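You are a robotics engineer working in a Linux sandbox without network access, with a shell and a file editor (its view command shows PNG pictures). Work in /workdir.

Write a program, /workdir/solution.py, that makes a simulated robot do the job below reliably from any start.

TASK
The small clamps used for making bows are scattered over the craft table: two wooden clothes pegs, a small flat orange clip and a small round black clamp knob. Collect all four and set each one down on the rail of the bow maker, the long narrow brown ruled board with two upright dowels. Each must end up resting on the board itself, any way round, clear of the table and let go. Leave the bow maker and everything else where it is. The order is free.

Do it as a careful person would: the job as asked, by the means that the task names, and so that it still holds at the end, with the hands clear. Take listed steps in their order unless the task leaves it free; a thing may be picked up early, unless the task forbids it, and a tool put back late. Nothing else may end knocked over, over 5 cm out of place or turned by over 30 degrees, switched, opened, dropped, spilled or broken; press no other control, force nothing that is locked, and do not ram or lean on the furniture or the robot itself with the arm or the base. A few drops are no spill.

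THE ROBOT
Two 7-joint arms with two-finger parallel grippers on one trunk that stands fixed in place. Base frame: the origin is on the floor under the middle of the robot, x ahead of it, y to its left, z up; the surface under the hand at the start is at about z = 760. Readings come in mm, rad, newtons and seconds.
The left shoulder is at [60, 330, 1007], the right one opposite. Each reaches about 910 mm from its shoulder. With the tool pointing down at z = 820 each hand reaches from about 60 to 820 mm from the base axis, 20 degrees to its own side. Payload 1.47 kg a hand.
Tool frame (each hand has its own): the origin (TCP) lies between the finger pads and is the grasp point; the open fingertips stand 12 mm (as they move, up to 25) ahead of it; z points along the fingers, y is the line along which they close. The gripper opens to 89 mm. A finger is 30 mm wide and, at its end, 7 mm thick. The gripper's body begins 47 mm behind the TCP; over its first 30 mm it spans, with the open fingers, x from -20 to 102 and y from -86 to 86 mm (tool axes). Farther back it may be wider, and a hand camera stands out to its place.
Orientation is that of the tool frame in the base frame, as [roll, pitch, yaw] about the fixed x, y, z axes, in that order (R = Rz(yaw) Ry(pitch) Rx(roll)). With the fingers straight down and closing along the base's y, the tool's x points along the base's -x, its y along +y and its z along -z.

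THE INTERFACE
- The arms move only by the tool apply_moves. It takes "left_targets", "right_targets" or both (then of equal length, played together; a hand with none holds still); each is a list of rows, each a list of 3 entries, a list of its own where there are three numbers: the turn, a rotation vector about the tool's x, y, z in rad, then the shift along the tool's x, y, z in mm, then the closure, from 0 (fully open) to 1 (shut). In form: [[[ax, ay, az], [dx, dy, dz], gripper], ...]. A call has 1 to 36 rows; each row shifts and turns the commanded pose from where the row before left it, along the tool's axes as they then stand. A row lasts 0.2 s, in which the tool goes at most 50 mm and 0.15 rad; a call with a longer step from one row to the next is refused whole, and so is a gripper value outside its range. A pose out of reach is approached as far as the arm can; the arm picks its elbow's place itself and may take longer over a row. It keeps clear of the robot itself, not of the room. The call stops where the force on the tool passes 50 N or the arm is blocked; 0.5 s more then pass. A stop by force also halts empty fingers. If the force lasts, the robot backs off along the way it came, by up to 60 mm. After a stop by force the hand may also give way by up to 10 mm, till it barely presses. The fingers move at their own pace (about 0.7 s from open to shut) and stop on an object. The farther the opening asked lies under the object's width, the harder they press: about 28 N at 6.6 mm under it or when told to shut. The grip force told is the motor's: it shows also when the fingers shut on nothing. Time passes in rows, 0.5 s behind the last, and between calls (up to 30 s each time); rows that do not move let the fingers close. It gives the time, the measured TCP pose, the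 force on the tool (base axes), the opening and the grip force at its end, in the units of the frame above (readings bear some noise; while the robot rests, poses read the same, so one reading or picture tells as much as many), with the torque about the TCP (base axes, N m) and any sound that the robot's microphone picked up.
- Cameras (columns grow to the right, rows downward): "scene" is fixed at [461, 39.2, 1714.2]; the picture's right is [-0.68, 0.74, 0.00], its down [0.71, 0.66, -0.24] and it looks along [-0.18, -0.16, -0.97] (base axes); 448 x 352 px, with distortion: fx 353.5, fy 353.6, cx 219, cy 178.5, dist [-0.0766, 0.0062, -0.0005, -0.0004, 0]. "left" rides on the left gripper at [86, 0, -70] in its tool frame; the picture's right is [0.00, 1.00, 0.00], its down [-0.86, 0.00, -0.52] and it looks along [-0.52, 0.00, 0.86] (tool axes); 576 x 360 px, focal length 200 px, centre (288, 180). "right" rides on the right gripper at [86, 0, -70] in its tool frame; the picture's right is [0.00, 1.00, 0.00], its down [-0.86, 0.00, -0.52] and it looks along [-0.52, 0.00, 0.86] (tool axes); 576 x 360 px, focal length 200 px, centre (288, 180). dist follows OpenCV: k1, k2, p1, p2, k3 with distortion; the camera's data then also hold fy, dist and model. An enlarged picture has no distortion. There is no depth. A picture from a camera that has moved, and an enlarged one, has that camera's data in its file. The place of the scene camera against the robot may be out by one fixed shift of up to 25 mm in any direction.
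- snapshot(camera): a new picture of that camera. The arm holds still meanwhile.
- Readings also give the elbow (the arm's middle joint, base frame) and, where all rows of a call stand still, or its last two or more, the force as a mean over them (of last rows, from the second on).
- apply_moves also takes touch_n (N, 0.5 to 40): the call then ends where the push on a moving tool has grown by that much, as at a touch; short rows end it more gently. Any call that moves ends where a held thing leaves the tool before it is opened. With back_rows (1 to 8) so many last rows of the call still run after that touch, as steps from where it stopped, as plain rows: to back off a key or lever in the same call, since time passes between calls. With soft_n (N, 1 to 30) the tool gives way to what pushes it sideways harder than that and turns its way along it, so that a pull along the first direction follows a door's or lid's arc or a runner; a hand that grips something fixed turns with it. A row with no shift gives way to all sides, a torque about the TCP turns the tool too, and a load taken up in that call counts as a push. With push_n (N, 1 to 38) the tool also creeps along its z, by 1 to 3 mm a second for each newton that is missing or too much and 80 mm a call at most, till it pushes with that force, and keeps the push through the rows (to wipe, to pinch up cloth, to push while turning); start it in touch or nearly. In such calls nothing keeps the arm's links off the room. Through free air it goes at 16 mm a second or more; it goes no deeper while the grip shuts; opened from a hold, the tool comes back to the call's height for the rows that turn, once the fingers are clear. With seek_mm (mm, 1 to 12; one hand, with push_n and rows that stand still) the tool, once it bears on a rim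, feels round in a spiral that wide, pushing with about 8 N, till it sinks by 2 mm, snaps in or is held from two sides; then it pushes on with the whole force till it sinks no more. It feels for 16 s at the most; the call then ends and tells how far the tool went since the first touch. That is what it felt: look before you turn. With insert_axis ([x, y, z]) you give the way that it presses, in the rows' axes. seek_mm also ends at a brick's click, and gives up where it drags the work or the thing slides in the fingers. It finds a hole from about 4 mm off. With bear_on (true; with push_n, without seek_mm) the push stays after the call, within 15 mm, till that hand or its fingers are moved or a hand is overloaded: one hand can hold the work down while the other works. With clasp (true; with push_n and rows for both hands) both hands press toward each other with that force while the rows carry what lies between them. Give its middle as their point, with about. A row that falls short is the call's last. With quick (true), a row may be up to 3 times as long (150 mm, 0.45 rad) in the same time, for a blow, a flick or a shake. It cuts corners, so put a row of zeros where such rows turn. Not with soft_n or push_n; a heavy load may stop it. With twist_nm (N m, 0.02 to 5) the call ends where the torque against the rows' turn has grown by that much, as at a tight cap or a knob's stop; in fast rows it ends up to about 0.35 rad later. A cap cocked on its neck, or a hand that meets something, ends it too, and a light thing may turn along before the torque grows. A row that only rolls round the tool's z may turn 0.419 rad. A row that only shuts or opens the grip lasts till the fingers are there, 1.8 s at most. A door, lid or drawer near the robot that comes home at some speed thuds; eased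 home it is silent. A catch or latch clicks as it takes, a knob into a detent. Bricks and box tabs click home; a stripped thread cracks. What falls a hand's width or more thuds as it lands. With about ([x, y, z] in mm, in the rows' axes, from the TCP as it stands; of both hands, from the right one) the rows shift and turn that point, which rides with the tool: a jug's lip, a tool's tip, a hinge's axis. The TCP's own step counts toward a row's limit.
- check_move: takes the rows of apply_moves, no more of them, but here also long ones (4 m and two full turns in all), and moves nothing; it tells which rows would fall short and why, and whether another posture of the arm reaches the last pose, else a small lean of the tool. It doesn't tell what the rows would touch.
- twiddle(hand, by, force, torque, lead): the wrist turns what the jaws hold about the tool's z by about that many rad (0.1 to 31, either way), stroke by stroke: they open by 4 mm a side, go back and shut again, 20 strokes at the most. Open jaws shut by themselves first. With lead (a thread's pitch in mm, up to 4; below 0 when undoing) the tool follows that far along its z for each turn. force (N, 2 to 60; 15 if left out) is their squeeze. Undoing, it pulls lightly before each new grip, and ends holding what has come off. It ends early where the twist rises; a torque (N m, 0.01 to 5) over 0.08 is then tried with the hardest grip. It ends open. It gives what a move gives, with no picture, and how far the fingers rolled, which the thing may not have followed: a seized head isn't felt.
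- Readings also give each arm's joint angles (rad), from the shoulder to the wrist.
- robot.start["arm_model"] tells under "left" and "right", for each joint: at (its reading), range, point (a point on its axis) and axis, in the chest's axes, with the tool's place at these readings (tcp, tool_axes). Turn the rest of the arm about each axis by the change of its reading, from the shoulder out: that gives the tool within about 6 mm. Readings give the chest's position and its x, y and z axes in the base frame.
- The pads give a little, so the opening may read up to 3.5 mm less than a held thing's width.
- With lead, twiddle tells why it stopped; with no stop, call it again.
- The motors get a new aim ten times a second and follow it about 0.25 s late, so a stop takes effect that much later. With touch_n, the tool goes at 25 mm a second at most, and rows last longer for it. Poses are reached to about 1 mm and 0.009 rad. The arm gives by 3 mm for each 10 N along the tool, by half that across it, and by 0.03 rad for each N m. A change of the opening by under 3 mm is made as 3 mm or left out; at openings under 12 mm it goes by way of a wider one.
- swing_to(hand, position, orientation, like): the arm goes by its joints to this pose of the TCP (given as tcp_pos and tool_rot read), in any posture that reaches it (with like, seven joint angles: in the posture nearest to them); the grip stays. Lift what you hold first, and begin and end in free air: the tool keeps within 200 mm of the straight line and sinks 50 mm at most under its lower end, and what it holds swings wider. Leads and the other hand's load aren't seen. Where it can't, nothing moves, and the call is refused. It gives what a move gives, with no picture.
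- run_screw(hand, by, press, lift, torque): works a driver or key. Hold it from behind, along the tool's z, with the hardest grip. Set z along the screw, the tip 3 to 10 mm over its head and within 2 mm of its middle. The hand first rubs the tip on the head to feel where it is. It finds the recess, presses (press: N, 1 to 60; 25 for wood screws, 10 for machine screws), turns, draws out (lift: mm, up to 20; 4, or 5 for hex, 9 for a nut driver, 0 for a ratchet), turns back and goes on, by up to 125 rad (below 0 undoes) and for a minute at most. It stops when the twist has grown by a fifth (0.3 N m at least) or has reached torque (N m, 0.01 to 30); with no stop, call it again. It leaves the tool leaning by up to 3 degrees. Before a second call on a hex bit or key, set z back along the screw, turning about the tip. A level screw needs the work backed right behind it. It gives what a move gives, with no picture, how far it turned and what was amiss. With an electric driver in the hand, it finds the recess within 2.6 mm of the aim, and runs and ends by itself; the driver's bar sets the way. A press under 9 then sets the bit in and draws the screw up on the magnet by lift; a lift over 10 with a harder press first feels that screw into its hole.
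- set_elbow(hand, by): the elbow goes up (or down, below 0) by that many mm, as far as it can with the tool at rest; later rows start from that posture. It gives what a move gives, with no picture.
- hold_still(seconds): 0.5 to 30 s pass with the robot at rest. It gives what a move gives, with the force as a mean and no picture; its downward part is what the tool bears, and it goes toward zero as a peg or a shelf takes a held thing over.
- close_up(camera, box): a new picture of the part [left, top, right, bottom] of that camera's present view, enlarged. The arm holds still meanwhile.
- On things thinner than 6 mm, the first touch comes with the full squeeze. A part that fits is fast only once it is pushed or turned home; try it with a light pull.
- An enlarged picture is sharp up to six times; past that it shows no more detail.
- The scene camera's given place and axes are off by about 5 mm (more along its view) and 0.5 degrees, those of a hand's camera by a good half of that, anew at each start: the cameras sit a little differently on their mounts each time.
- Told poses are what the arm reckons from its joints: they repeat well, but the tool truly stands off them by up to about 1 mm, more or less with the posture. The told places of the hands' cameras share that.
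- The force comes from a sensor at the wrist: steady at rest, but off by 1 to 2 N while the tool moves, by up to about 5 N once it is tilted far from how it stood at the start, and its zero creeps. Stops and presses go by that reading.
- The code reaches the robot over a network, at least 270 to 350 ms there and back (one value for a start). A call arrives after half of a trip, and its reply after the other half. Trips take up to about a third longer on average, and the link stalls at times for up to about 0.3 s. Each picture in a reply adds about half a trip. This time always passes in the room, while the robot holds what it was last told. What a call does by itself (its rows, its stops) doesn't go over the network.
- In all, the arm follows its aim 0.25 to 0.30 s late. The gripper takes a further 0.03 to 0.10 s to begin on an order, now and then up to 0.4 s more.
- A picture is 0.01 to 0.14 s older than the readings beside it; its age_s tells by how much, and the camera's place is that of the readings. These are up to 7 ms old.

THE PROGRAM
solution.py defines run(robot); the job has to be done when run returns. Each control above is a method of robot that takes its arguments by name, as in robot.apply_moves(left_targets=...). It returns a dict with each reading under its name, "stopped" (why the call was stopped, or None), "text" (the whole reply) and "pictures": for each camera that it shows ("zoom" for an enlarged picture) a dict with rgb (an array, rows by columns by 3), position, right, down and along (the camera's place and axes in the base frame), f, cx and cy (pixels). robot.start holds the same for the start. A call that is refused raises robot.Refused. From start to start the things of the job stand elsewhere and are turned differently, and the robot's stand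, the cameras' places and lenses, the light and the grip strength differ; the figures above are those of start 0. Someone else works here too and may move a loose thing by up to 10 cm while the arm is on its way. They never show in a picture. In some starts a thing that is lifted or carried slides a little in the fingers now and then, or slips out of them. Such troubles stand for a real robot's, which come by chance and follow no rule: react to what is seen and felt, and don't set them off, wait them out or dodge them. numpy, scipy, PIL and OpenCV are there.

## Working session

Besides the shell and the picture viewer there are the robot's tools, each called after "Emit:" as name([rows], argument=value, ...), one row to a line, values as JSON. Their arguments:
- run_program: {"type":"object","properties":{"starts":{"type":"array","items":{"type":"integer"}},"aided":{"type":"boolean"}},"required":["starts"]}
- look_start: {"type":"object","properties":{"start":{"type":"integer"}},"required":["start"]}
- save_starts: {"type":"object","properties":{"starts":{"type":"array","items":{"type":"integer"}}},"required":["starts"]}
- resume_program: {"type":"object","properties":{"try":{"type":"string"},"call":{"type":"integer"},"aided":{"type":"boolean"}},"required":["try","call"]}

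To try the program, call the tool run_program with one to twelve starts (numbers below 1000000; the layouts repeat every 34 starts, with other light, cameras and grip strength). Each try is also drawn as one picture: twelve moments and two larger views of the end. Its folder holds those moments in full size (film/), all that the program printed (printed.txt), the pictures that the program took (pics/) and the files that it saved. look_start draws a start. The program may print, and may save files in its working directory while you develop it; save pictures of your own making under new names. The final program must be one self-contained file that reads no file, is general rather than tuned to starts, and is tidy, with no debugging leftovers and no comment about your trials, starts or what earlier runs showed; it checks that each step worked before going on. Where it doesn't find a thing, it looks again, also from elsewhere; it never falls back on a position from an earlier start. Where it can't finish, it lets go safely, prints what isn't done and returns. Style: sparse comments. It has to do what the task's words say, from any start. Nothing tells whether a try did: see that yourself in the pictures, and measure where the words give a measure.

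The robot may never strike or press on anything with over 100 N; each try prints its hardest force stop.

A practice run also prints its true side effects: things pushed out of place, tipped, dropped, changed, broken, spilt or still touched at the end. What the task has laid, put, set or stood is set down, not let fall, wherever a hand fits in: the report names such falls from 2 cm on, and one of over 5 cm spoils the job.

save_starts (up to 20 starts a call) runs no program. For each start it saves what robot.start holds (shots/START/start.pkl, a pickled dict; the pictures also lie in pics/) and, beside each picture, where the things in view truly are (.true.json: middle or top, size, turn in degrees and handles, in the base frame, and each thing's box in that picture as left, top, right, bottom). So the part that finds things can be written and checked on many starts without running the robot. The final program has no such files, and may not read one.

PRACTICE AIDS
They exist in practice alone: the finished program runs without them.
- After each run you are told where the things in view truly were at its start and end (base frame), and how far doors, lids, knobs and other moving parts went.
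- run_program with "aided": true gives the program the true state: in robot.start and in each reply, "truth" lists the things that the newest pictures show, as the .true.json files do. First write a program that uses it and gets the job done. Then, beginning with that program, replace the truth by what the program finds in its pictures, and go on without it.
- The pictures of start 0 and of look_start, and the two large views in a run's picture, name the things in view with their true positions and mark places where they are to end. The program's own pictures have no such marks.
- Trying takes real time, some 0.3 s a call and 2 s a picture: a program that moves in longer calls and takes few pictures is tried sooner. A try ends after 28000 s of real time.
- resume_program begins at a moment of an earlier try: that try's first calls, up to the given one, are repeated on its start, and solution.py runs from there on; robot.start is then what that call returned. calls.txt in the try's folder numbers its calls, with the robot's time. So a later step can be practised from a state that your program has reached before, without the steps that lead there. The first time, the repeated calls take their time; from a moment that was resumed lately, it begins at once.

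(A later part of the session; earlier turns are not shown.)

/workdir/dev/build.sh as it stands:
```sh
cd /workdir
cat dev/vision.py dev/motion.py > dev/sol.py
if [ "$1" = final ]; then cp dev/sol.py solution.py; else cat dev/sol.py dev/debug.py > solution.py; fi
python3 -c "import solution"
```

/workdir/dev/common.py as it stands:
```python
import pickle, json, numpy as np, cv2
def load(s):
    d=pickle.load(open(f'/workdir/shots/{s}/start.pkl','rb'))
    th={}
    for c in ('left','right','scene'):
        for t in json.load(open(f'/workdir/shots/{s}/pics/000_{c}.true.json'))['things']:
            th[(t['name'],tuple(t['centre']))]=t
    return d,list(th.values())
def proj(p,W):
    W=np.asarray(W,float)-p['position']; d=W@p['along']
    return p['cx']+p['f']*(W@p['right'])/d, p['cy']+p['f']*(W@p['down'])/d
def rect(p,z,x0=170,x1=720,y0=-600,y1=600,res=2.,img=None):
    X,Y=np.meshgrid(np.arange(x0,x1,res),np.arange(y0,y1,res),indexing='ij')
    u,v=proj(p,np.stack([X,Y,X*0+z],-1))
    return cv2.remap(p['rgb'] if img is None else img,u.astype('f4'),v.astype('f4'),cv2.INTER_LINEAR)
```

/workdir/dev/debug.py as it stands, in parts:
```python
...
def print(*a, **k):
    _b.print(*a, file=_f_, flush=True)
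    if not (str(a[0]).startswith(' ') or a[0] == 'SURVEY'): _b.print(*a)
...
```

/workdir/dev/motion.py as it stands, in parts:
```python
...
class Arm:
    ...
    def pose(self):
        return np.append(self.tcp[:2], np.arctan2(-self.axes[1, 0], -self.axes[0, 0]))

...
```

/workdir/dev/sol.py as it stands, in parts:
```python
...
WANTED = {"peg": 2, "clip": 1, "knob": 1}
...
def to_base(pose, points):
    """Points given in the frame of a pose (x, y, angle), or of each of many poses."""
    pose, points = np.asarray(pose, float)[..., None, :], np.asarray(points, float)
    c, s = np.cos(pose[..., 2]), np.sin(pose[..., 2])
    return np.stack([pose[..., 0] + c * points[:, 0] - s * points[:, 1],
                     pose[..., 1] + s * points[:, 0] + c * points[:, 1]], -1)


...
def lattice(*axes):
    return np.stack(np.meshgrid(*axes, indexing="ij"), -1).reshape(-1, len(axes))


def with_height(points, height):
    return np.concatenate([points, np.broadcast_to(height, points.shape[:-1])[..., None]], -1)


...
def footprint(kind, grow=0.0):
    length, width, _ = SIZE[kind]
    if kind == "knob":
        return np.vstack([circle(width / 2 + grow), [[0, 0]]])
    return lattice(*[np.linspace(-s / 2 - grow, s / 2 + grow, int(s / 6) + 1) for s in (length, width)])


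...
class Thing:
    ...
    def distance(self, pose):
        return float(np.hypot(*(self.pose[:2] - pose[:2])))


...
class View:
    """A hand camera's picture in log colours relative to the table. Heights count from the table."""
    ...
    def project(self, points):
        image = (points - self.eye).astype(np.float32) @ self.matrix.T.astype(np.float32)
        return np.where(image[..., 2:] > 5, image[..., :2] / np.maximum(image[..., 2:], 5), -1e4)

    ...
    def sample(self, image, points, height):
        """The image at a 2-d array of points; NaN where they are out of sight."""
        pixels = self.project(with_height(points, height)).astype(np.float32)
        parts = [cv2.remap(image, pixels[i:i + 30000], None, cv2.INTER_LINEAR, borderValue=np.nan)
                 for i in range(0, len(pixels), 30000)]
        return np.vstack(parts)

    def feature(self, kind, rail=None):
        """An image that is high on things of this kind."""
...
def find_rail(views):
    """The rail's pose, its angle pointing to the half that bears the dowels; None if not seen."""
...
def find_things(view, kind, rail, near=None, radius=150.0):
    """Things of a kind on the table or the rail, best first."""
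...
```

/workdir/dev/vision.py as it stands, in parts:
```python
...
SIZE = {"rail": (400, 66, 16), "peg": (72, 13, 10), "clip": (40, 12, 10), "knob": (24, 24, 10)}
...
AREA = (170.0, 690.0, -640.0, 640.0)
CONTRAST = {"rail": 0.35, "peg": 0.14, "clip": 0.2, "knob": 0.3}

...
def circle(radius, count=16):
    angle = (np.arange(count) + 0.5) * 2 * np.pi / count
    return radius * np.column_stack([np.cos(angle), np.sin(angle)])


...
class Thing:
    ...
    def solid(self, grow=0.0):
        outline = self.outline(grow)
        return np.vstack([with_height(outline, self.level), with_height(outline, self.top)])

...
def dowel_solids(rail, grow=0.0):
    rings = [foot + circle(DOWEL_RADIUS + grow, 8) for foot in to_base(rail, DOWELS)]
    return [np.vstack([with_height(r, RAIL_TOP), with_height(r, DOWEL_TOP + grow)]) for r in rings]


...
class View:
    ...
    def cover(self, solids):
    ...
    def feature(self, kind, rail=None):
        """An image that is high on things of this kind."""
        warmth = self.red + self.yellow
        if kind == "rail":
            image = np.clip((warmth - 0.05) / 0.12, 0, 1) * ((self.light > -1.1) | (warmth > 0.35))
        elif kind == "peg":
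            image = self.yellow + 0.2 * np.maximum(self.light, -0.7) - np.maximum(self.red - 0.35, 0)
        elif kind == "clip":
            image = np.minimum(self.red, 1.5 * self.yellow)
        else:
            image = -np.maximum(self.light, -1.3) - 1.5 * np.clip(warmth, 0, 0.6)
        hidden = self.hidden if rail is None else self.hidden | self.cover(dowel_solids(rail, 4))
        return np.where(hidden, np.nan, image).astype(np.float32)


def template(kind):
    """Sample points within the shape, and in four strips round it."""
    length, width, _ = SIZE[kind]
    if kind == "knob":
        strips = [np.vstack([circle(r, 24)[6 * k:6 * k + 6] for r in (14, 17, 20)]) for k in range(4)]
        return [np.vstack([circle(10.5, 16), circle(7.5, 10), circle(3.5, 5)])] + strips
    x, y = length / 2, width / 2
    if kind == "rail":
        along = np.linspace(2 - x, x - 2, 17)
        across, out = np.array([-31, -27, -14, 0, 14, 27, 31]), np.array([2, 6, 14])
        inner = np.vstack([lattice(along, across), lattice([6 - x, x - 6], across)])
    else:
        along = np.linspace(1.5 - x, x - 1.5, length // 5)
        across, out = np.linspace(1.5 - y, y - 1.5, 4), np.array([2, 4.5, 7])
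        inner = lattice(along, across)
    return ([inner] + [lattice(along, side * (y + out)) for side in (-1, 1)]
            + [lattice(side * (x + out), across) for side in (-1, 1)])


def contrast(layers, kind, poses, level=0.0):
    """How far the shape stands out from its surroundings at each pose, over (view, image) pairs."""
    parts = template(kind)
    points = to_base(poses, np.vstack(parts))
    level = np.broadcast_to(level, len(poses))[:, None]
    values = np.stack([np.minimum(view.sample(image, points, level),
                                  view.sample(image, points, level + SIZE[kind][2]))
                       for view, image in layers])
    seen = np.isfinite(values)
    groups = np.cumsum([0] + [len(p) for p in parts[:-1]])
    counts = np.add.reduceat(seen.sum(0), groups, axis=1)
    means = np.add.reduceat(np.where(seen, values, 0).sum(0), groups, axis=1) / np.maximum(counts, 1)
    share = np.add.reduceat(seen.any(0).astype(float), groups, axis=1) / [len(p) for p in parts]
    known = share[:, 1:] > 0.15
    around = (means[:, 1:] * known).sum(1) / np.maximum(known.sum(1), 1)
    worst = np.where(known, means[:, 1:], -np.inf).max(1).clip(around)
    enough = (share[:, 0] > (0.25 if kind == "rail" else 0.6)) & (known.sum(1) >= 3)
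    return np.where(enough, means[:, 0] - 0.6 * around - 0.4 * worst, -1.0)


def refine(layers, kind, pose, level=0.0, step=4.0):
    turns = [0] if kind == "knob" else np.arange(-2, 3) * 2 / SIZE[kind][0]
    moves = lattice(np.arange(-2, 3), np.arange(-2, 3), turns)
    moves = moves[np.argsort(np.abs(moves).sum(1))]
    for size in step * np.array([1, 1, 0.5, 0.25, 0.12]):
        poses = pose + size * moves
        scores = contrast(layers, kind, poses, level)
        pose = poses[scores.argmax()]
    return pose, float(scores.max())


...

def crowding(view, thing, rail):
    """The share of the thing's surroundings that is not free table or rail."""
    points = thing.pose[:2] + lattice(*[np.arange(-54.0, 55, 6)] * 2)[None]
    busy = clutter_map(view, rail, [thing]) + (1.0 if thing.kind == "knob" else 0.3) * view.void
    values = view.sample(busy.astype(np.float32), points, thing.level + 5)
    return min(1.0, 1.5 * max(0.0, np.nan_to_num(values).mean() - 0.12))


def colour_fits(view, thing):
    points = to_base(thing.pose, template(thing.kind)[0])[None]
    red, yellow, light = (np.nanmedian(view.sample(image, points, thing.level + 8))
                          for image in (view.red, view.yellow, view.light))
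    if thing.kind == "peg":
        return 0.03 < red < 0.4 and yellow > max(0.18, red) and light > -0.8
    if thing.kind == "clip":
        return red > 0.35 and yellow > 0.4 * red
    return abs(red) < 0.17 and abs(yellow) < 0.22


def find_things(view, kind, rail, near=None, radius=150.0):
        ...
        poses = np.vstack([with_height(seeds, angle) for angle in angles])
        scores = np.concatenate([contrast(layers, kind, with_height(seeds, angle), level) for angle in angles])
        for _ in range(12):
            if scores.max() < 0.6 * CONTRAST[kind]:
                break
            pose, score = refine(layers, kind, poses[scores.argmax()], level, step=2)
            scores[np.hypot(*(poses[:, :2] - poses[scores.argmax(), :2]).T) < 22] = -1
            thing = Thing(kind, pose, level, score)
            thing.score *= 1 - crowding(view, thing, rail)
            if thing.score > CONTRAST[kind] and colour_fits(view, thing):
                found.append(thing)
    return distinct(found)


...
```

View /workdir/runs/006_start42/pics/003_left.png

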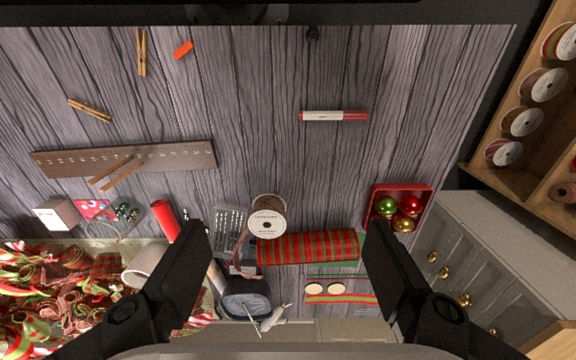

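View /workdir/runs/006_start42/pics/000_scene.png

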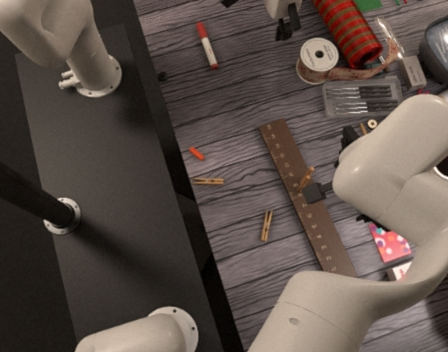

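```bash
cd /workdir && head -c 5000 runs/006_start38/trace.txt; nproc; free -g
```

```text
  #1 1.5 right n=3 [339.7, -220.1, 1104.9] yaw=0 q7=-2.529 gap=88.8 F=[-0.2, -0.2, -0.2] el=[ -11. -447. 1271.]  
  #2 2.8 left n=2 [339.8, 220.1, 1105.0] yaw=0 q7=-2.379 gap=88.8 F=[0.3, 0.2, -0.2] el=[  23.  487. 1257.]  
  #3 look 0 survey
  #4 look 1 survey
SURVEY 2 [449.75 -48.75   1.58] ['peg[679, 405]/23 L0 s0.35', 'peg[270, 39]/73 L0 s0.33', 'clip[386, 114]/121 L0 s0.50', 'knob[277, 362]/0 L0 s0.47']
  #5 7.9 right n=5 [330.0, -400.3, 1100.8] yaw=0 q7=-2.848 gap=88.8 F=[-0.2, -0.1, 0.2] el=[ -66. -487. 1226.]  
  check: left hand would fall short: row 1, 2 (row 1: the arm is stretched; short by 4.0 mm and 0.0 rad; another posture of the arm reaches the last pose)
 plan left [662. 398.] 13 34 cost 37.8 uv [ 445. -215.]
  #8 11.8 left n=10 [662.4, 398.2, 940.0] yaw=12 q7=-2.693 gap=33.6 F=[0.3, -0.1, 0.5] el=[ 241.  452. 1210.]  
  #9 look 2 line_up
 rail None
 sight peg[657, 387]/-4 L0 s0.20 41.7184852295635
 plan left [639. 389.] 156 38 cost 26.0 uv [ 436. -192.]
  #11 18.2 left n=20 [637.4, 388.2, 939.7] yaw=157 q7=-0.321 gap=37.6 F=[0.0, -0.2, 0.0] el=[ 215.  401. 1251.]  
  #12 19.9 left n=3 [637.7, 388.6, 858.6] yaw=157 q7=-0.26 gap=37.6 F=[0.1, 0.1, 0.0] el=[ 236.  419. 1230.] stopped in row 3 (left hand): the force on the tool passed its limit at 50 N (the readings are from after the  
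Looking again: the left hand was stopped in row 3 (left hand): the force on the tool passed its limit at 50 N (the readings are from after the stop); the commanded pose is now the measured one
  #13 21.4 left n=2 [638.2, 388.5, 941.7] yaw=157 q7=-0.302 gap=37.6 F=[0.2, -0.6, 0.2] el=[ 217.  406. 1248.]  
  #14 26.8 left n=22 [339.8, 220.7, 1104.8] yaw=-0 q7=-3.061 gap=88.8 F=[0.2, 0.0, -0.2] el=[ -73.  274. 1267.]  
  #15 28.8 right n=5 [339.5, -219.4, 1105.4] yaw=0 q7=-2.531 gap=88.8 F=[-0.2, -0.1, 0.3] el=[ -11. -446. 1272.]  
  #16 look 3 survey
  #17 look 4 survey
  #18 32.1 left n=5 [337.2, 268.7, 1102.9] yaw=0 q7=-3.061 gap=88.8 F=[0.0, 0.0, 0.1] el=[ -78.  308. 1270.]  
Looking again: the left hand fell short
  #19 33.5 left n=2 [340.4, 220.1, 1105.4] yaw=0 q7=-3.026 gap=88.8 F=[0.0, 0.1, -0.3] el=[ -73.  283. 1269.]  
  #20 look 5 survey
  #21 look 6 survey
  #22 36.9 left n=5 [337.5, 266.4, 1103.5] yaw=-0 q7=-3.065 gap=88.8 F=[0.1, -0.1, 0.2] el=[ -78.  308. 1270.]  
Looking again: the left hand fell short
  #23 38.2 left n=2 [340.6, 220.5, 1105.0] yaw=0 q7=-3.028 gap=88.8 F=[0.4, -0.3, 0.1] el=[ -71.  284. 1270.]  
  #24 look 7 survey
  #25 look 8 survey
  #26 41.6 left n=5 [337.7, 271.4, 1103.8] yaw=0 q7=-3.067 gap=88.8 F=[0.3, -0.1, -0.2] el=[ -78.  309. 1270.]  
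Looking again: the left hand fell short
  #27 43.0 left n=2 [340.2, 220.2, 1104.8] yaw=0 q7=-3.049 gap=88.8 F=[0.3, 0.3, -0.1] el=[ -73.  274. 1267.]  
  #28 look 9 survey
  #29 look 10 survey
  #30 46.4 left n=5 [337.2, 271.2, 1102.8] yaw=0 q7=-3.065 gap=88.8 F=[0.3, -0.1, 0.0] el=[ -79.  309. 1269.]  
Looking again: the left hand fell short
  #31 47.7 left n=2 [341.1, 219.5, 1105.0] yaw=0 q7=-3.046 gap=88.8 F=[0.1, -0.3, -0.3] el=[ -72.  274. 1268.]  
  #32 look 11 survey
  #33 look 12 survey
  #34 51.0 left n=5 [338.2, 269.6, 1104.1] yaw=1 q7=-3.06 gap=88.8 F=[0.4, -0.2, -0.3] el=[ -78.  308. 1270.]  
Looking again: the left hand fell short
  #35 52.3 left n=2 [339.7, 219.9, 1105.0] yaw=0 q7=-3.026 gap=88.8 F=[0.1, 0.3, -0.1] el=[ -72.  284. 1270.]  
  #36 look 13 survey
  #37 look 14 survey
  #38 55.7 left n=5 [337.1, 268.1, 1103.7] yaw=0 q7=-3.063 gap=88.8 F=[0.0, 0.1, -0.1] el=[ -79.  309. 1269.]  
Looking again: the left hand fell short
  #39 57.0 left n=2 [340.4, 219.6, 1105.1] yaw=0 q7=-3.028 gap=88.8 F=[0.1, 0.2, 0.1] el=[ -71.  283. 1270.]  
  #40 look 15 survey
  #41 look 16 survey
  #42 60.5 left n=5 [337.8, 271.2, 1104.1] yaw=1 q7=-3.061 gap=88.8 F=[0.2, 0.0, -0.1] el=[ -79.  308. 1269.]  
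Looking again: the left hand fell short
  #43 62.0 left n=2 [339.9, 220.1, 1104.5] yaw=0 q7=-3.053 gap=88.8 F=[0.1, 0.0, 0.6] el=[ -73.  275. 1268.]  
  #44 look 17 survey
  #45 look 18 survey
  #46 65.3 left n=5 [337.0, 268.3, 1103.3] yaw=0 q7=-3.056 gap=88.8 F=[0.0, 0.0, -0.2] el=[ -79.  309. 1269.]  
Looking again: the left hand fell short
  #47 66.7 left n=2 [340.2, 220.1, 1104.9] yaw=0 q7=-3.026 gap=88.8 F=[-0.2, 0.3, -0.1] el=[ -72.  284. 1270.]  
  #48 look 19 survey
  #49 look 20 survey
  #50 70.1 left n=5 [337.9, 266.7, 1103.6] yaw=0 q7=-3.061 gap=88.8 F=[0.1, -0.2, 0.3] el=[ -78.  309. 1270.]  
Looking again: the left hand fell short
  #51 71.5 left n=2 [339.9, 220.2, 1105.5] yaw=0 q7=-3.028 gap=88.8 F=[0.2, 0.4, 0.3] el=[ -72.  283. 1270.]  
  #52 look 21 survey
  #53 look 22 survey
  #54 75.2 left n=5 [337.4, 269.7, 1103.7] yaw=0 q7=-3.063 gap=88.8 F=[-0.1, -0.1, -0.3] el=[ -78.  309. 1270.]  
Looking again: the left hand fell short
  #55 76.5 left n=2 [339.7, 219.8, 1104.5] yaw=-0 q7=-3.026 gap=88.8 F=[-0.2, 0.0, 0.0] el=[ -73.  284. 1269.]  
  #56 look 23 survey
  #57 look 24 survey
  #58 79.7 left n=5 [336.9, 269.8, 1103.1] yaw2
               total        used        free      shared  buff/cache   available
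Mem:               3           0           3           0           0           3
Swap:              0           0           0
```

```bash
cd /workdir && grep -n -E "check|plan|Looking|SURVEY" runs/006_start41/trace.txt | cut -c1-230 | head -40; python3 - <<'E'
import sys; sys.path.insert(0,'dev')
from common import *
d,th=load(0)
for s in('left','right'):
    m=d['arm_model'][s]
    for k in m: print(s,k,np.round(m[k],2).tolist())
J=np.array([[load(s)[0][c+'_joint angles'] for c in('left','right')] for s in range(34)])
print(J.min(0).round(2),J.max(0).round(2),np.median(J,0).round(2))
E
```

```text
5:SURVEY 2 [ 466.35 -102.5     1.53] ['peg[391, 35]/88 L0 s0.29', 'peg[656, 572]/38 L0 s0.29', 'clip[272, -206]/163 L0 s0.48', 'knob[256, 160]/0 L0 s0.48']
7:  check: left hand would fall short: row 1, 2 (row 1: the arm is stretched; short by 21.0 mm and 0.052 rad; another posture of the arm reaches the last pose)
8: plan left [646. 565.] 48 34 cost 40.1 uv [ 674. -152.]
13: plan left [641. 727.] 60 34 cost 34.6 uv [ 836. -140.]
14: plan left [641. 727.] 60 34 cost 34.6 uv [ 836. -140.]
19:Looking again: the peg is not where it seemed to be
31:SURVEY 4 [ 466.4  -101.9     1.53] ['peg[390, 38]/86 L0 s0.36', 'peg[357, -246]/37 L0 s0.34', 'clip[272, -206]/163 L0 s0.47', 'knob[255, 160]/0 L0 s0.36']
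32:  check: left hand would fall short: row 3 (row 3: the arm would meet the robot's body; short by 49.0 mm and 0.0 rad; another posture of the arm reaches the last pose)
33:  check: left hand would fall short: row 4 (row 4: the arm would meet the robot's body; short by 35.0 mm and 0.0 rad; another posture of the arm reaches the last pose)
34:  check: left hand would fall short: row 4 (row 4: the arm would meet the robot's body; short by 31.0 mm and 0.0 rad; another posture of the arm reaches the last pose)
35:  check: left hand would fall short: row 4 (row 4: the arm would meet the robot's body; short by 38.0 mm and 0.0 rad; another posture of the arm reaches the last pose)
36:  check: left hand would fall short: row 4 (row 4: the arm would meet the robot's body; short by 26.0 mm and 0.0 rad; another posture of the arm reaches the last pose)
37:  check: left hand would fall short: row 5 (row 5: the arm would meet the robot's body; short by 18.0 mm and 0.0 rad; another posture of the arm reaches the last pose)
38:  check: left hand would fall short: row 5 (row 5: the arm would meet the robot's body; short by 16.0 mm and 0.0 rad; another posture of the arm reaches the last pose)
39:  check: left hand would fall short: row 5 (row 5: the arm would meet the robot's body; short by 4.0 mm and 0.0 rad; another posture of the arm reaches the last pose)
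40:Looking again: the left hand cannot reach there
51:SURVEY 4 [ 466.4  -100.65    1.53] ['peg[390, 38]/88 L0 s0.35', 'peg[358, -246]/36 L0 s0.34', 'clip[272, -206]/162 L0 s0.49', 'knob[255, 161]/0 L0 s0.35']
52:  check: left hand would fall short: row 3 (row 3: the arm would meet the robot's body; short by 50.0 mm and 0.0 rad; another posture of the arm reaches the last pose)
53:  check: left hand would fall short: row 3 (row 3: the arm would meet the robot's body; short by 50.0 mm and 0.0 rad; another posture of the arm reaches the last pose)
54:  check: left hand would fall short: row 3 (row 3: the arm would meet the robot's body; short by 50.0 mm and 0.0 rad; another posture of the arm reaches the last pose)
55:  check: left hand would fall short: row 3 (row 3: the arm would meet the robot's body; short by 50.0 mm and 0.0 rad; another posture of the arm reaches the last pose)
56:  check: left hand would fall short: row 3 (row 3: the arm would meet the robot's body; short by 49.0 mm and 0.0 rad; another posture of the arm reaches the last pose)
57:  check: left hand would fall short: row 3 (row 3: the arm would meet the robot's body; short by 50.0 mm and 0.0 rad; another posture of the arm reaches the last pose)
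58: plan left [255. 161.] -330 42 cost 3.1 uv [252. 223.]
64: plan left [256. 158.] 50 42 cost 1.3 uv [249. 221.]
70: plan left [265.  95.] 30 42 cost 1.3 uv [187. 210.]
75: plan left [265.  90.] 40 42 cost 1.3 uv [182. 210.]
84: plan left [474.  73.] 28 0 cost 2.6 uv [174.  -0.]
96: plan right [ 358. -246.] -144 30 cost 1.9 uv [-150.  102.]
101: plan right [ 363. -245.] -144 30 cost 1.0 uv [-149.   97.]
110: plan right [ 462. -209.] -72 0 cost 3.0 uv [-108.    0.]
122: plan left [390.  38.] 88 30 cost 2.0 uv [135.  82.]
127: plan left [399.  28.] 87 30 cost 1.6 uv [126.  73.]
136: plan left [471.   1.] 288 0 cost 4.5 uv [102.   0.]
150: plan right [ 272. -206.] -18 29 cost 0.9 uv [-113.  189.]
155: plan right [ 275. -205.] -18 29 cost 0.8 uv [-113.  187.]
164: plan right [ 458. -286.] -2 0 cost 4.1 uv [-186.    0.]
185:SURVEY 4 [ 466.35 -101.9     1.53] ['peg[652, 568]/45 L0 s0.33', 'peg[467, -10]/107 L16 s0.20', 'clip[678, 298]/41 L0 s0.23', 'knob[476, 63]/0 L16 s0.65']
186: plan left [656. 573.] 45 30 cost 37.6 uv [ 682. -161.]
191:Looking again: the peg is not where it seemed to be
left at [0.88, -0.29, -0.22, 1.87, -0.06, 1.55, -2.46]
left range [[-3.05, 3.05], [-2.02, 2.06], [-3.05, 3.05], [-0.05, 3.16], [-3.05, 3.05], [-1.66, 3.11], [-3.05, 3.05]]
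left point [[60.0, 330.0, 0.0], [60.0, 330.0, 0.0], [6.8, 394.8, 280.8], [46.7, 364.0, 295.4], [317.7, 152.3, 366.5], [317.7, 152.3, 366.5], [377.0, 104.8, 269.5]]
left axis [[0.0, 0.0, -1.0], [0.77, 0.64, 0.0], [0.18, -0.22, -0.96], [0.62, 0.78, -0.06], [-0.78, 0.63, 0.02], [0.63, 0.78, 0.0], [-0.0, -0.0, 1.0]]Traceback (most recent call last):
  File "<stdin>", line 6, in <module>
    return _wrapfunc(a, 'round', decimals=decimals, out=out)
    return _wrapit(obj, method, *args, **kwds)
    result = getattr(arr, method)(*args, **kwds)
numpy._core._exceptions._UFuncOutputCastingError: Cannot cast ufunc 'multiply' output from dtype('float64') to dtype('bool') with casting rule 'same_kind'
```

```bash
cd /workdir && sed -n '20,31p;58,83p' runs/006_start41/trace.txt | cut -c1-150; python3 - <<'E'
import sys; sys.path.insert(0,'dev')
from common import *
d,th=load(0)
print(d['arm_model']['left'].keys())
m=d['arm_model']['right']
for k in ('point','axis'): print(k,np.round(m[k],2).tolist())
J=np.array([[load(s)[0][c+'_joint angles'] for c in('left','right')] for s in range(34)])
print(J.min(0).round(2),J.max(0).round(2),np.median(J,0).round(2),sep='\n')
print(J[28])
E
```

```text
  #14 19.9 right n=5 [339.7, -220.2, 1105.9] yaw=0 q7=-2.281 gap=88.9 F=[-0.6, 0.3, -0.1] el=[  50. -510. 1244.]  
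  #15 25.7 left n=21 [486.5, 470.0, 1026.0] yaw=-146 q7=0.253 gap=88.9 F=[0.6, -0.2, 0.2] el=[  83.  334. 1304.]  
  #16 30.6 left n=20 [341.6, 219.4, 1104.4] yaw=0 q7=2.943 gap=88.9 F=[0.2, -0.1, -0.3] el=[ -60.  172. 1229.]  
  #17 look 4 survey
  #18 look 5 survey
  #19 34.9 left n=5 [330.5, 398.9, 1100.4] yaw=-0 q7=2.545 gap=88.9 F=[0.2, -0.4, 0.1] el=[ -24.  185. 1253.]  
  #20 36.8 right n=5 [461.9, -227.3, 950.3] yaw=0 q7=-2.491 gap=88.9 F=[0.2, 0.3, 0.3] el=[ 109. -452. 1274.]  
  #21 look 6 look_from
  #22 40.2 right n=6 [329.7, -399.0, 1098.6] yaw=-0 q7=-2.655 gap=88.9 F=[0.1, 0.3, 0.0] el=[ -33. -545. 1191.]  
  #23 43.8 left n=10 [471.1, 23.2, 950.9] yaw=-0 q7=3.056 gap=88.9 F=[0.4, -0.1, 0.4] el=[  53.   59. 1130.]  
  #24 look 7 look_from
SURVEY 4 [ 466.4  -101.9     1.53] ['peg[390, 38]/86 L0 s0.36', 'peg[357, -246]/37 L0 s0.34', 'clip[272, -206]/163 L0 s0.47', 'knob[255, 160]/0 L0 s0.
 plan left [255. 161.] -330 42 cost 3.1 uv [252. 223.]
  #50 80.1 left n=23 [360.7, 93.6, 945.4] yaw=-168 q7=0.272 gap=42.0 F=[0.0, -0.3, 0.2] el=[ -57.  173. 1231.]  
  #51 86.1 left n=22 [255.2, 161.6, 941.7] yaw=30 q7=-2.229 gap=42.0 F=[0.0, -0.1, 0.3] el=[-125.  347. 1240.]  
  #52 look 12 line_up
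 rail [ 0.5   -7.     0.018]
 sight knob[256, 158]/0 L0 s0.40 3.57037813123485
 plan left [256. 158.] 50 42 cost 1.3 uv [249. 221.]
  #54 88.5 left n=3 [256.0, 157.4, 939.2] yaw=50 q7=-1.918 gap=42.0 F=[0.1, 0.2, 0.1] el=[-131.  328. 1236.]  
  #55 89.9 left n=3 [255.5, 157.3, 830.2] yaw=50 q7=-1.925 gap=42.0 F=[0.3, -0.5, 0.3] el=[ -75.  315. 1272.]  
  #56 look 13 line_up
 sight knob[265, 95]/0 L0 s0.52 63.10814210543676
  #57 91.9 left n=3 [256.0, 158.1, 940.0] yaw=50 q7=-1.92 gap=42.0 F=[0.0, -0.5, 0.1] el=[-134.  329. 1232.]  
 plan left [265.  95.] 30 42 cost 1.3 uv [187. 210.]
  #59 94.0 left n=3 [264.1, 94.2, 939.9] yaw=30 q7=-2.091 gap=42.0 F=[0.1, 0.1, 0.2] el=[ -79.  328. 1270.]  
  #60 look 14 line_up
 rail None
 sight knob[265, 90]/0 L0 s0.51 5.246446416385089
 plan left [265.  90.] 40 42 cost 1.3 uv [182. 210.]
  #62 96.3 left n=2 [265.2, 90.2, 939.6] yaw=40 q7=-1.934 gap=42.0 F=[0.1, 0.2, 0.4] el=[ -84.  320. 1267.]  
  #63 97.7 left n=3 [264.6, 90.7, 829.9] yaw=40 q7=-1.908 gap=42.0 F=[0.1, 0.5, -0.4] el=[ -20.  299. 1292.]  
  #64 look 15 line_up
 sight knob[265, 90]/0 L0 s0.42 0.3538361202590725
  #65 99.4 left n=1 [265.2, 90.0, 811.0] yaw=40 q7=-1.871 gap=42.0 F=[0.1, 0.1, 0.0] el=[1.000e+00 2.930e+02 1.296e+03]  
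  #66 103.3 left n=14 [265.7, 90.0, 784.8] yaw=40 q7=-1.812 gap=42.0 F=[0.2, 0.1, 0.4] el=[  38.  288. 1301.]  
  #67 104.5 left n=1 [266.0, 89.7, 785.3] yaw=40 q7=-1.812 gap=24.0 F=[0.3, 0.0, 2.2] el=[  38.  288. 1301.]  
  #68 105.9 left n=2 [265.6, 89.6, 841.0] yaw=40 q7=-1.899 gap=24.0 F=[0.0, 0.4, 0.5] el=[ -29.  303. 1290.]  
dict_keys(['at', 'range', 'point', 'axis', 'slides', 'tcp', 'tool_axes'])
point [[60.0, -330.0, 0.0], [60.0, -330.0, 0.0], [30.9, -484.5, 247.2], [72.7, -460.0, 267.5], [353.3, -260.6, 337.0], [353.3, -260.6, 337.0], [411.4, -211.5, 240.1]]
axis [[0.0, 0.0, 1.0], [-0.98, 0.18, 0.0], [-0.1, -0.53, 0.84], [-0.6, 0.71, 0.37], [0.76, 0.65, -0.01], [-0.65, 0.76, 0.0], [0.0, 0.0, -1.0]]
[[ 0.6  -0.84 -1.22  1.79 -0.65  1.36 -2.79]
 [-1.2  -0.73 -0.87  1.33 -0.47  1.31 -2.62]]
[[ 1.5  -0.11  0.08  2.26  0.01  1.68 -2.34]
 [ 1.48  0.24  0.79  2.22  0.36  1.67  2.58]]
[[ 0.93 -0.4  -0.34  2.04 -0.15  1.51 -2.46]
 [ 1.11 -0.45 -0.43  2.02 -0.2   1.48 -2.44]]
[[ 0.648 -0.112  0.08   1.787  0.009  1.466 -2.416]
 [-1.201 -0.499  0.791  2.175  0.356  1.349  2.585]]
```

```bash
cd /workdir && cat > dev/data.py <<'E'
import sys,glob,pickle,os; sys.path.insert(0,'/workdir/dev')
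from common import *
from sol import *
NM={'clothes peg':'peg','ribbon weight':'clip','clamp knob':'knob'}
def tlist(tr):
    if tr is None: return []
    if isinstance(tr,dict): tr=tr.get('things',tr)
    return tr
def start_views(s):
    d,th=load(s)
    for c in('left','right'):
        yield dict(args=(d['pictures'][c],np.array(d[c+'_tcp_pos']),Rotation.from_euler('xyz',d[c+'_tool_rot']).as_matrix(),d[c+'_finger_gap'],None),truth=th,who='start',rail=None,name=f's{s}{c[0]}')
def log_views(path):
    L=pickle.load(open(path+'/log.pkl','rb')); seen=[]
    for i,e in enumerate(L):
        key=np.append(e['args'][1],e['args'][2].ravel()*100)
        tk=str([(t['name'],np.round(np.array(t['centre'])/4).tolist()) for t in tlist(e['truth']) if t['name'] in NM])
        if any(np.abs(key-k).max()<6 and tk==q for k,q in seen): continue
        seen.append((key,tk)); e['name']=f"{os.path.basename(path)}:{i}"; e['truth']=tlist(e['truth'])
        yield e
E
python3 - <<'E'
import sys; sys.path.insert(0,'/workdir/dev')
from data import *
for p in sorted(glob.glob('runs/00[56]*')):
    V=list(log_views(p)); print(p,len(V))
print(V[0]['truth'][:3]); print([t['name'] for t in V[0]['truth']])
E
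```

```text
runs/005_start0 22
runs/006_start35 22
runs/006_start36 40
runs/006_start38 3
runs/006_start39 28
runs/006_start41 40
runs/006_start42 37
[{'name': 'clothes peg', 'centre': [243.0, -30.0, 765.0], 'size': [72.0, 12.0, 10.0], 'yaw': -19.0, 'tilt': 0, 'foot_top_z': [760.0, 770.0]}, {'name': 'bow maker', 'centre': [443.0, -139.0, 824.0], 'size': [400.0, 66.0, 128.0], 'yaw': 94.0, 'tilt': 0, 'foot_top_z': [760.0, 888.0]}, {'name': 'clothes peg', 'centre': [338.0, -168.0, 765.0], 'size': [72.0, 12.0, 10.0], 'yaw': -120.0, 'tilt': 0, 'foot_top_z': [760.0, 770.0]}]
['clothes peg', 'bow maker', 'clothes peg', 'ribbon weight', 'clamp knob', 'marker pen', 'glass jar', 'snowflake ribbon spool', 'jingle bell', 'jingle bell', 'jingle bell', 'jingle bell', 'painted wood ornament', 'box of gift tags', 'wired end of the snowflake spool']
```

```bash
cd /workdir && cat > dev/cands.py <<'E'
import sys; sys.path.insert(0,'/workdir/dev')
from data import *
from multiprocessing import Pool
def true_rail(e):
    for t in e['truth']:
        if t['name']=='bow maker': return np.array([*t['centre'][:2],np.radians(t['yaw'])])
def job(src):
    E=list(start_views(src)) if isinstance(src,int) else list(log_views(src))
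    V=[View(*e['args']) for e in E]
    r0=find_rail(V[:2]); out=[]
    for e,v in zip(E,V):
        r=r0 if e['rail'] is None else e['rail']
        for k in WANTED:
            if e['args'][4]==k and False: continue
            F=find_things(v,k,r)
            T=[t for t in e['truth'] if NM.get(t['name'])==k and t['centre'][2]<795]
            for f in F:
                m=[t for t in T if f.distance(np.array(t['centre']))<15]
                out.append(dict(name=e['name'],who=e['who'],kind=k,pose=f.pose,level=f.level,score=f.score,true=bool(m),rail=r,h=v.eye[2],patch=patch(e,v,f.pose,f.level)))
            for t in T:
                c=np.array(t['centre'])
                if not any(f.distance(c)<15 for f in F):
                    lv=16 if c[2]>776 and (k!='knob' or c[2]>782) else 0
                    yaw=np.radians(t['yaw']+(90 if k=='clip' else 0)); p=np.array([c[0],c[1],yaw])
                    vis=np.isfinite(v.sample(v.feature(k,r),to_base(p,footprint(k,3))[None],lv+5)).mean()
                    if vis>0.9: out.append(dict(name=e['name'],who=e['who'],kind=k,pose=p,level=lv,score=None,true=True,rail=r,h=v.eye[2],patch=patch(e,v,p,lv)))
    return out
def patch(e,v,pose,level):
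    g=pose[:2]+lattice(np.arange(-60,60.),np.arange(-60,60.)).reshape(120,120,2)
    px=v.project(with_height(g,level+8.)).astype('f4')
    return cv2.remap(e['args'][0]['rgb'],px,None,cv2.INTER_LINEAR)
def montage(C,fn,cols=12):
    T=[]
    for c in C:
        p=c['patch'].copy()
        cv2.putText(p,f"{c['name'].replace('_start','s')[2:] if c['name'][0]=='0' else c['name']}",(1,10),0,0.35,(255,255,0))
        cv2.putText(p,f"{c['kind'][0]} {c['score'] or 0:.2f} {c['pose'][0]:.0f},{c['pose'][1]:.0f}",(1,116),0,0.35,(0,255,255))
        T.append(p)
    while len(T)%cols: T.append(T[0]*0)
    cv2.imwrite(fn,np.vstack([np.hstack(T[i:i+cols]) for i in range(0,len(T),cols)])[...,::-1])
if __name__=='__main__':
    cv2.setNumThreads(1)
    S=[]
    for a in sys.argv[1:]: S+= list(range(34)) if a=='starts' else sorted(glob.glob(f'runs/{a}*'))
    with Pool(2) as P: C=sum(P.map(job,S,1),[])
    pickle.dump(C,open('dev/cands.pkl','wb'))
    for k in WANTED:
        t=[c['score'] for c in C if c['kind']==k and c['true'] and c['score']]; f=[c['score'] for c in C if c['kind']==k and not c['true']]
        m=[c for c in C if c['kind']==k and c['score'] is None]
        print(k,'true',len(t),np.percentile(t,[0,2,10,50,100]).round(2),'missed',len(m),'false',len(f),np.sort(f)[::-1][:8].round(2))
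E
export OMP_NUM_THREADS=1 OPENBLAS_NUM_THREADS=1; time python3 dev/cands.py starts 005 006 2>&1 | tail
```

```text
peg true 311 [0.14 0.15 0.17 0.27 0.4 ] missed 14 false 102 [0.82 0.64 0.62 0.6  0.56 0.54 0.53 0.51]
clip true 158 [0.21 0.22 0.27 0.47 0.75] missed 13 false 23 [0.41 0.35 0.33 0.31 0.31 0.3  0.3  0.29]
knob true 140 [0.3  0.31 0.36 0.48 0.95] missed 12 false 514 [0.66 0.64 0.64 0.64 0.62 0.62 0.62 0.61]
real	1m9.397s
user	2m13.950s
sys	0m0.940s
```

```bash
cd /workdir && cat > dev/mont.py <<'E'
import sys; sys.path.insert(0,'/workdir/dev')
from cands import *
C=pickle.load(open('dev/cands.pkl','rb'))
def dedupe(L):
    K=[]
    for c in L:
        if not any(k['name'].split(':')[0]==c['name'].split(':')[0] and np.hypot(*(k['pose']-c['pose'])[:2])<40 for k in K): K.append(c)
    return K
what,kinds,n=sys.argv[1],sys.argv[2],int(sys.argv[3])
L=[c for c in C if c['kind'][0] in kinds]
if what=='false': L=dedupe(sorted([c for c in L if not c['true']],key=lambda c:-c['score']))
if what=='miss': L=[c for c in L if c['score'] is None]
if what=='weak': L=sorted([c for c in L if c['true'] and c['score']],key=lambda c:c['score'])
print(len(L)); montage(L[:n],'dev/m.png')
E
python3 dev/mont.py false k 60
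```

```text
202
```

View /workdir/dev/m.png

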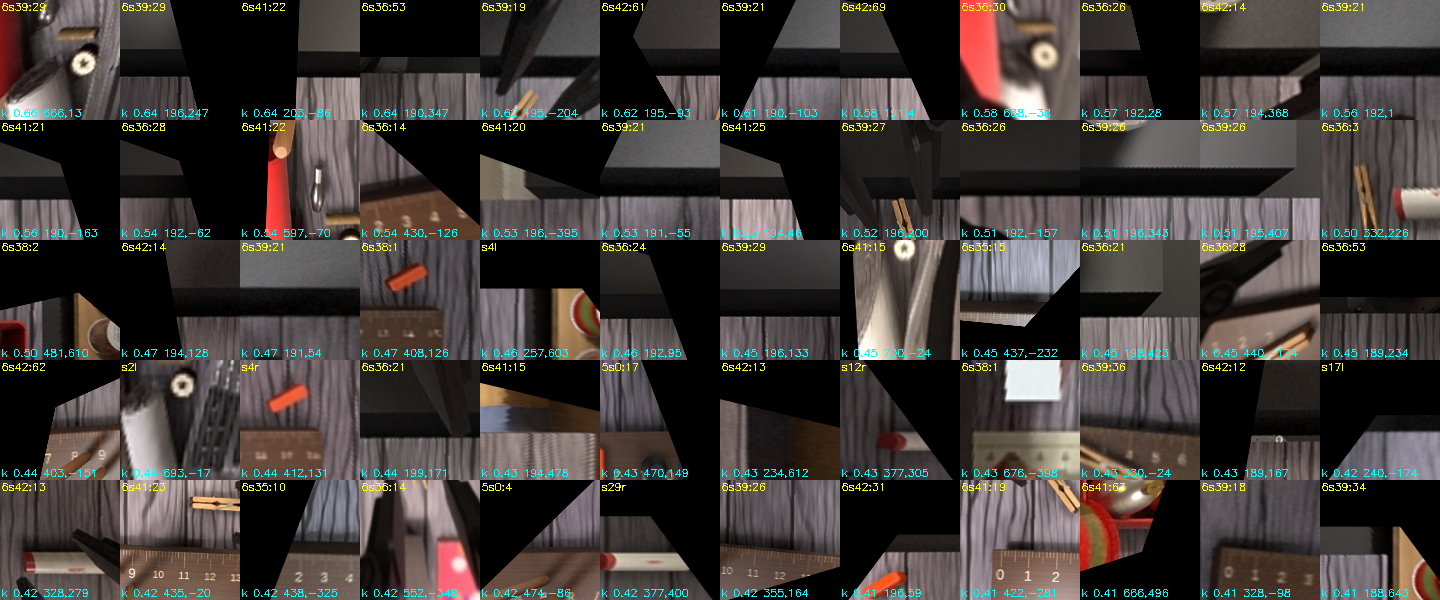

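```bash
cd /workdir && python3 - <<'E'
import sys; sys.path.insert(0,'/workdir/dev')
from cands import *
C=pickle.load(open('dev/cands.pkl','rb'))
L=[c for c in C if c['kind']=='knob' and c['score'] is None]+sorted([c for c in C if c['kind']=='knob' and c['true'] and c['score']],key=lambda c:c['score'])[:24]
L+=[c for c in C if c['kind']=='knob' and c['true'] and c['score'] and c['h']<170][:12]
montage(L,'dev/m.png')
E
```

```text
(no output)
```

View /workdir/dev/m.png

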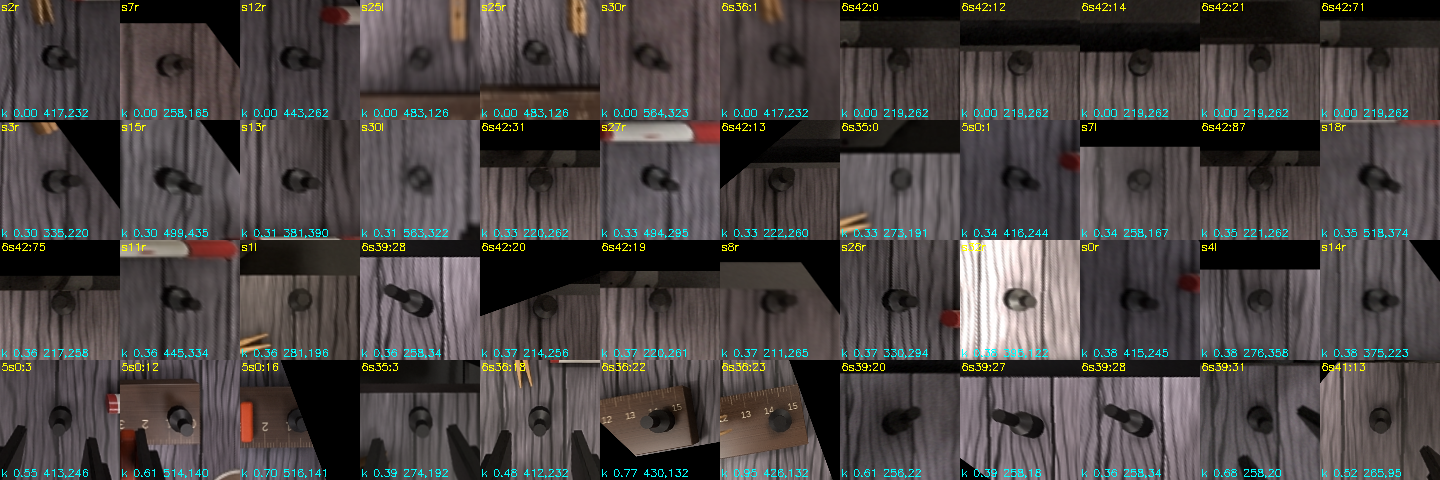

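```bash
cd /workdir && cp dev/vision.py dev/vision_v1.py && cp dev/motion.py dev/motion_v1.py && python3 - <<'E'
import re
s=open('dev/vision.py').read()
s=s.replace('''            image = -np.maximum(self.light, -1.3) - 1.5 * np.clip(warmth, 0, 0.6)
''','''            image = np.maximum(np.minimum(-self.light, 1.1) - 1.5 * np.clip(warmth, 0, 0.6), -0.2)
''')
a=s.index('def template(kind)'); b=s.index('def refine(')
s=s[:a]+'''def template(kind):
    """Sample points within the shape, and in strips round it; opposite strips follow each other."""
    length, width, _ = SIZE[kind]
    if kind == "knob":
        strips = [side * np.vstack([circle(r, 24)[3 * k:3 * k + 3] for r in (14, 16.5, 19)])
                  for k in range(4) for side in (-1, 1)]
        return [np.vstack([circle(10.5, 16), circle(7.5, 10), circle(3.5, 5)])] + strips
    x, y = length / 2, width / 2
    if kind == "rail":
        along = np.linspace(2 - x, x - 2, 17)
        across, out = np.array([-31, -27, -14, 0, 14, 27, 31]), np.array([2, 6, 14])
        inner = np.vstack([lattice(along, across), lattice([6 - x, x - 6], across)])
    else:
        along = np.linspace(1.5 - x, x - 1.5, length // 5)
        across, out = np.linspace(1.5 - y, y - 1.5, 4), np.array([2, 4.5, 7])
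        inner = lattice(along, across)
    return ([inner] + [lattice(along, side * (y + out)) for side in (-1, 1)]
            + [lattice(side * (x + out), across) for side in (-1, 1)])


def contrast(layers, kind, poses, level=0.0):
    """How far the shape stands out from its surroundings at each pose, over (view, image) pairs."""
    parts = template(kind)
    points = to_base(poses, np.vstack(parts))
    level = np.broadcast_to(level, len(poses))[:, None]
    values = np.stack([np.minimum(view.sample(image, points, level),
                                  view.sample(image, points, level + SIZE[kind][2]))
                       for view, image in layers])
    seen = np.isfinite(values)
    groups = np.cumsum([0] + [len(p) for p in parts[:-1]])
    counts = np.add.reduceat(seen.sum(0), groups, axis=1)
    means = np.add.reduceat(np.where(seen, values, 0).sum(0), groups, axis=1) / np.maximum(counts, 1)
    share = np.add.reduceat(seen.any(0).astype(float), groups, axis=1) / [len(p) for p in parts]
    known = share[:, 1:] > 0.15
    inside, strips = means[:, 0], means[:, 1:]
    enough = (share[:, 0] > (0.25 if kind == "rail" else 0.6)) & (known.mean(1) > 0.7)
    if kind == "knob":
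        # A shadow or a gap runs on to both sides of the disc.
        strips = np.where(known, np.minimum(strips, inside[:, None]), inside[:, None])
        score = inside - 0.4 * strips.mean(1) - 0.6 * strips.reshape(len(poses), -1, 2).min(2).max(1)
    else:
        around = (strips * known).sum(1) / np.maximum(known.sum(1), 1)
        score = inside - 0.6 * around - 0.4 * np.where(known, strips, -np.inf).max(1).clip(around)
    return np.where(enough, score, -1.0)


'''+s[b:]
a=s.index('def crowding('); b=s.index('def colour_fits(')
s=s[:a]+'''def surroundings(view, thing, rail):
    """The shares of the ground round a thing that are seen to be free, and seen to be cluttered."""
    half = np.array(SIZE[thing.kind][:2]) / 2
    points = lattice(*[np.arange(-h - 36, h + 37, 4.0) for h in half])
    points = to_base(thing.pose, points[(np.abs(points) > half + 6).any(1)])[None]
    known = view.cover([Thing("rail", rail).solid(6), thing.solid(4)] + dowel_solids(rail, 7))
    busy = view.foreign & ~known
    maps = (np.where(view.hidden, 0, mask).astype(np.float32) for mask in (~busy & ~view.void, busy))
    return [np.nan_to_num(view.sample(image, points, thing.level + 3)).mean() for image in maps]


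'''+s[b:]
s=s.replace('''            thing.score *= 1 - crowding(view, thing, rail)
''','''            thing.extra = surroundings(view, thing, rail)
''')
s=s.replace('"knob": 0.3}','"knob": 0.2}')
open('dev/vision.py','w').write(s)
c=open('dev/cands.py').read()
c=c.replace("true=bool(m),rail=r,","true=bool(m),extra=getattr(f,'extra',None),rail=r,")
open('dev/cands.py','w').write(c)
E
sh dev/build.sh; export OMP_NUM_THREADS=1 OPENBLAS_NUM_THREADS=1; time python3 dev/cands.py starts 005 006 2>&1 | tail
cat > dev/scatter.py <<'E'
import pickle,numpy as np,cv2
C=pickle.load(open('dev/cands.pkl','rb'))
rows=[]
for k in('peg','clip','knob'):
    P=[]
    for j in range(2):
        im=np.full((330,420,3),255,np.uint8)
        for g in np.arange(0,1.01,.1):
            cv2.line(im,(int(10+400*g),10),(int(10+400*g),310),(225,)*3); cv2.line(im,(10,int(310-300*g)),(410,int(310-300*g)),(225,)*3)
        for c in sorted(C,key=lambda c:c['true']):
            if c['kind']==k and c['score']:
                f,b=c['extra'][:2]; y=[f,b/(f+b+1e-9)][j]
                cv2.circle(im,(int(10+400*c['score']),int(310-300*y)),2,(0,160,0) if c['true'] else (0,0,255),-1)
        cv2.putText(im,k+[' free',' busy share'][j],(250,25),0,.5,(0,0,0)); P.append(im)
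    rows.append(np.vstack(P))
cv2.imwrite('dev/m.png',np.hstack(rows))
E
python3 dev/scatter.py
```

```text
peg true 311 [0.14 0.15 0.17 0.27 0.4 ] missed 14 false 123 [0.98 0.86 0.86 0.77 0.77 0.69 0.69 0.66]
clip true 158 [0.21 0.22 0.27 0.47 0.75] missed 13 false 41 [0.46 0.45 0.43 0.42 0.42 0.4  0.39 0.39]
knob true 151 [0.21 0.29 0.36 0.49 0.85] missed 3 false 2235 [0.71 0.68 0.66 0.62 0.6  0.6  0.6  0.58]
real	1m13.541s
user	2m22.807s
sys	0m1.258s
```

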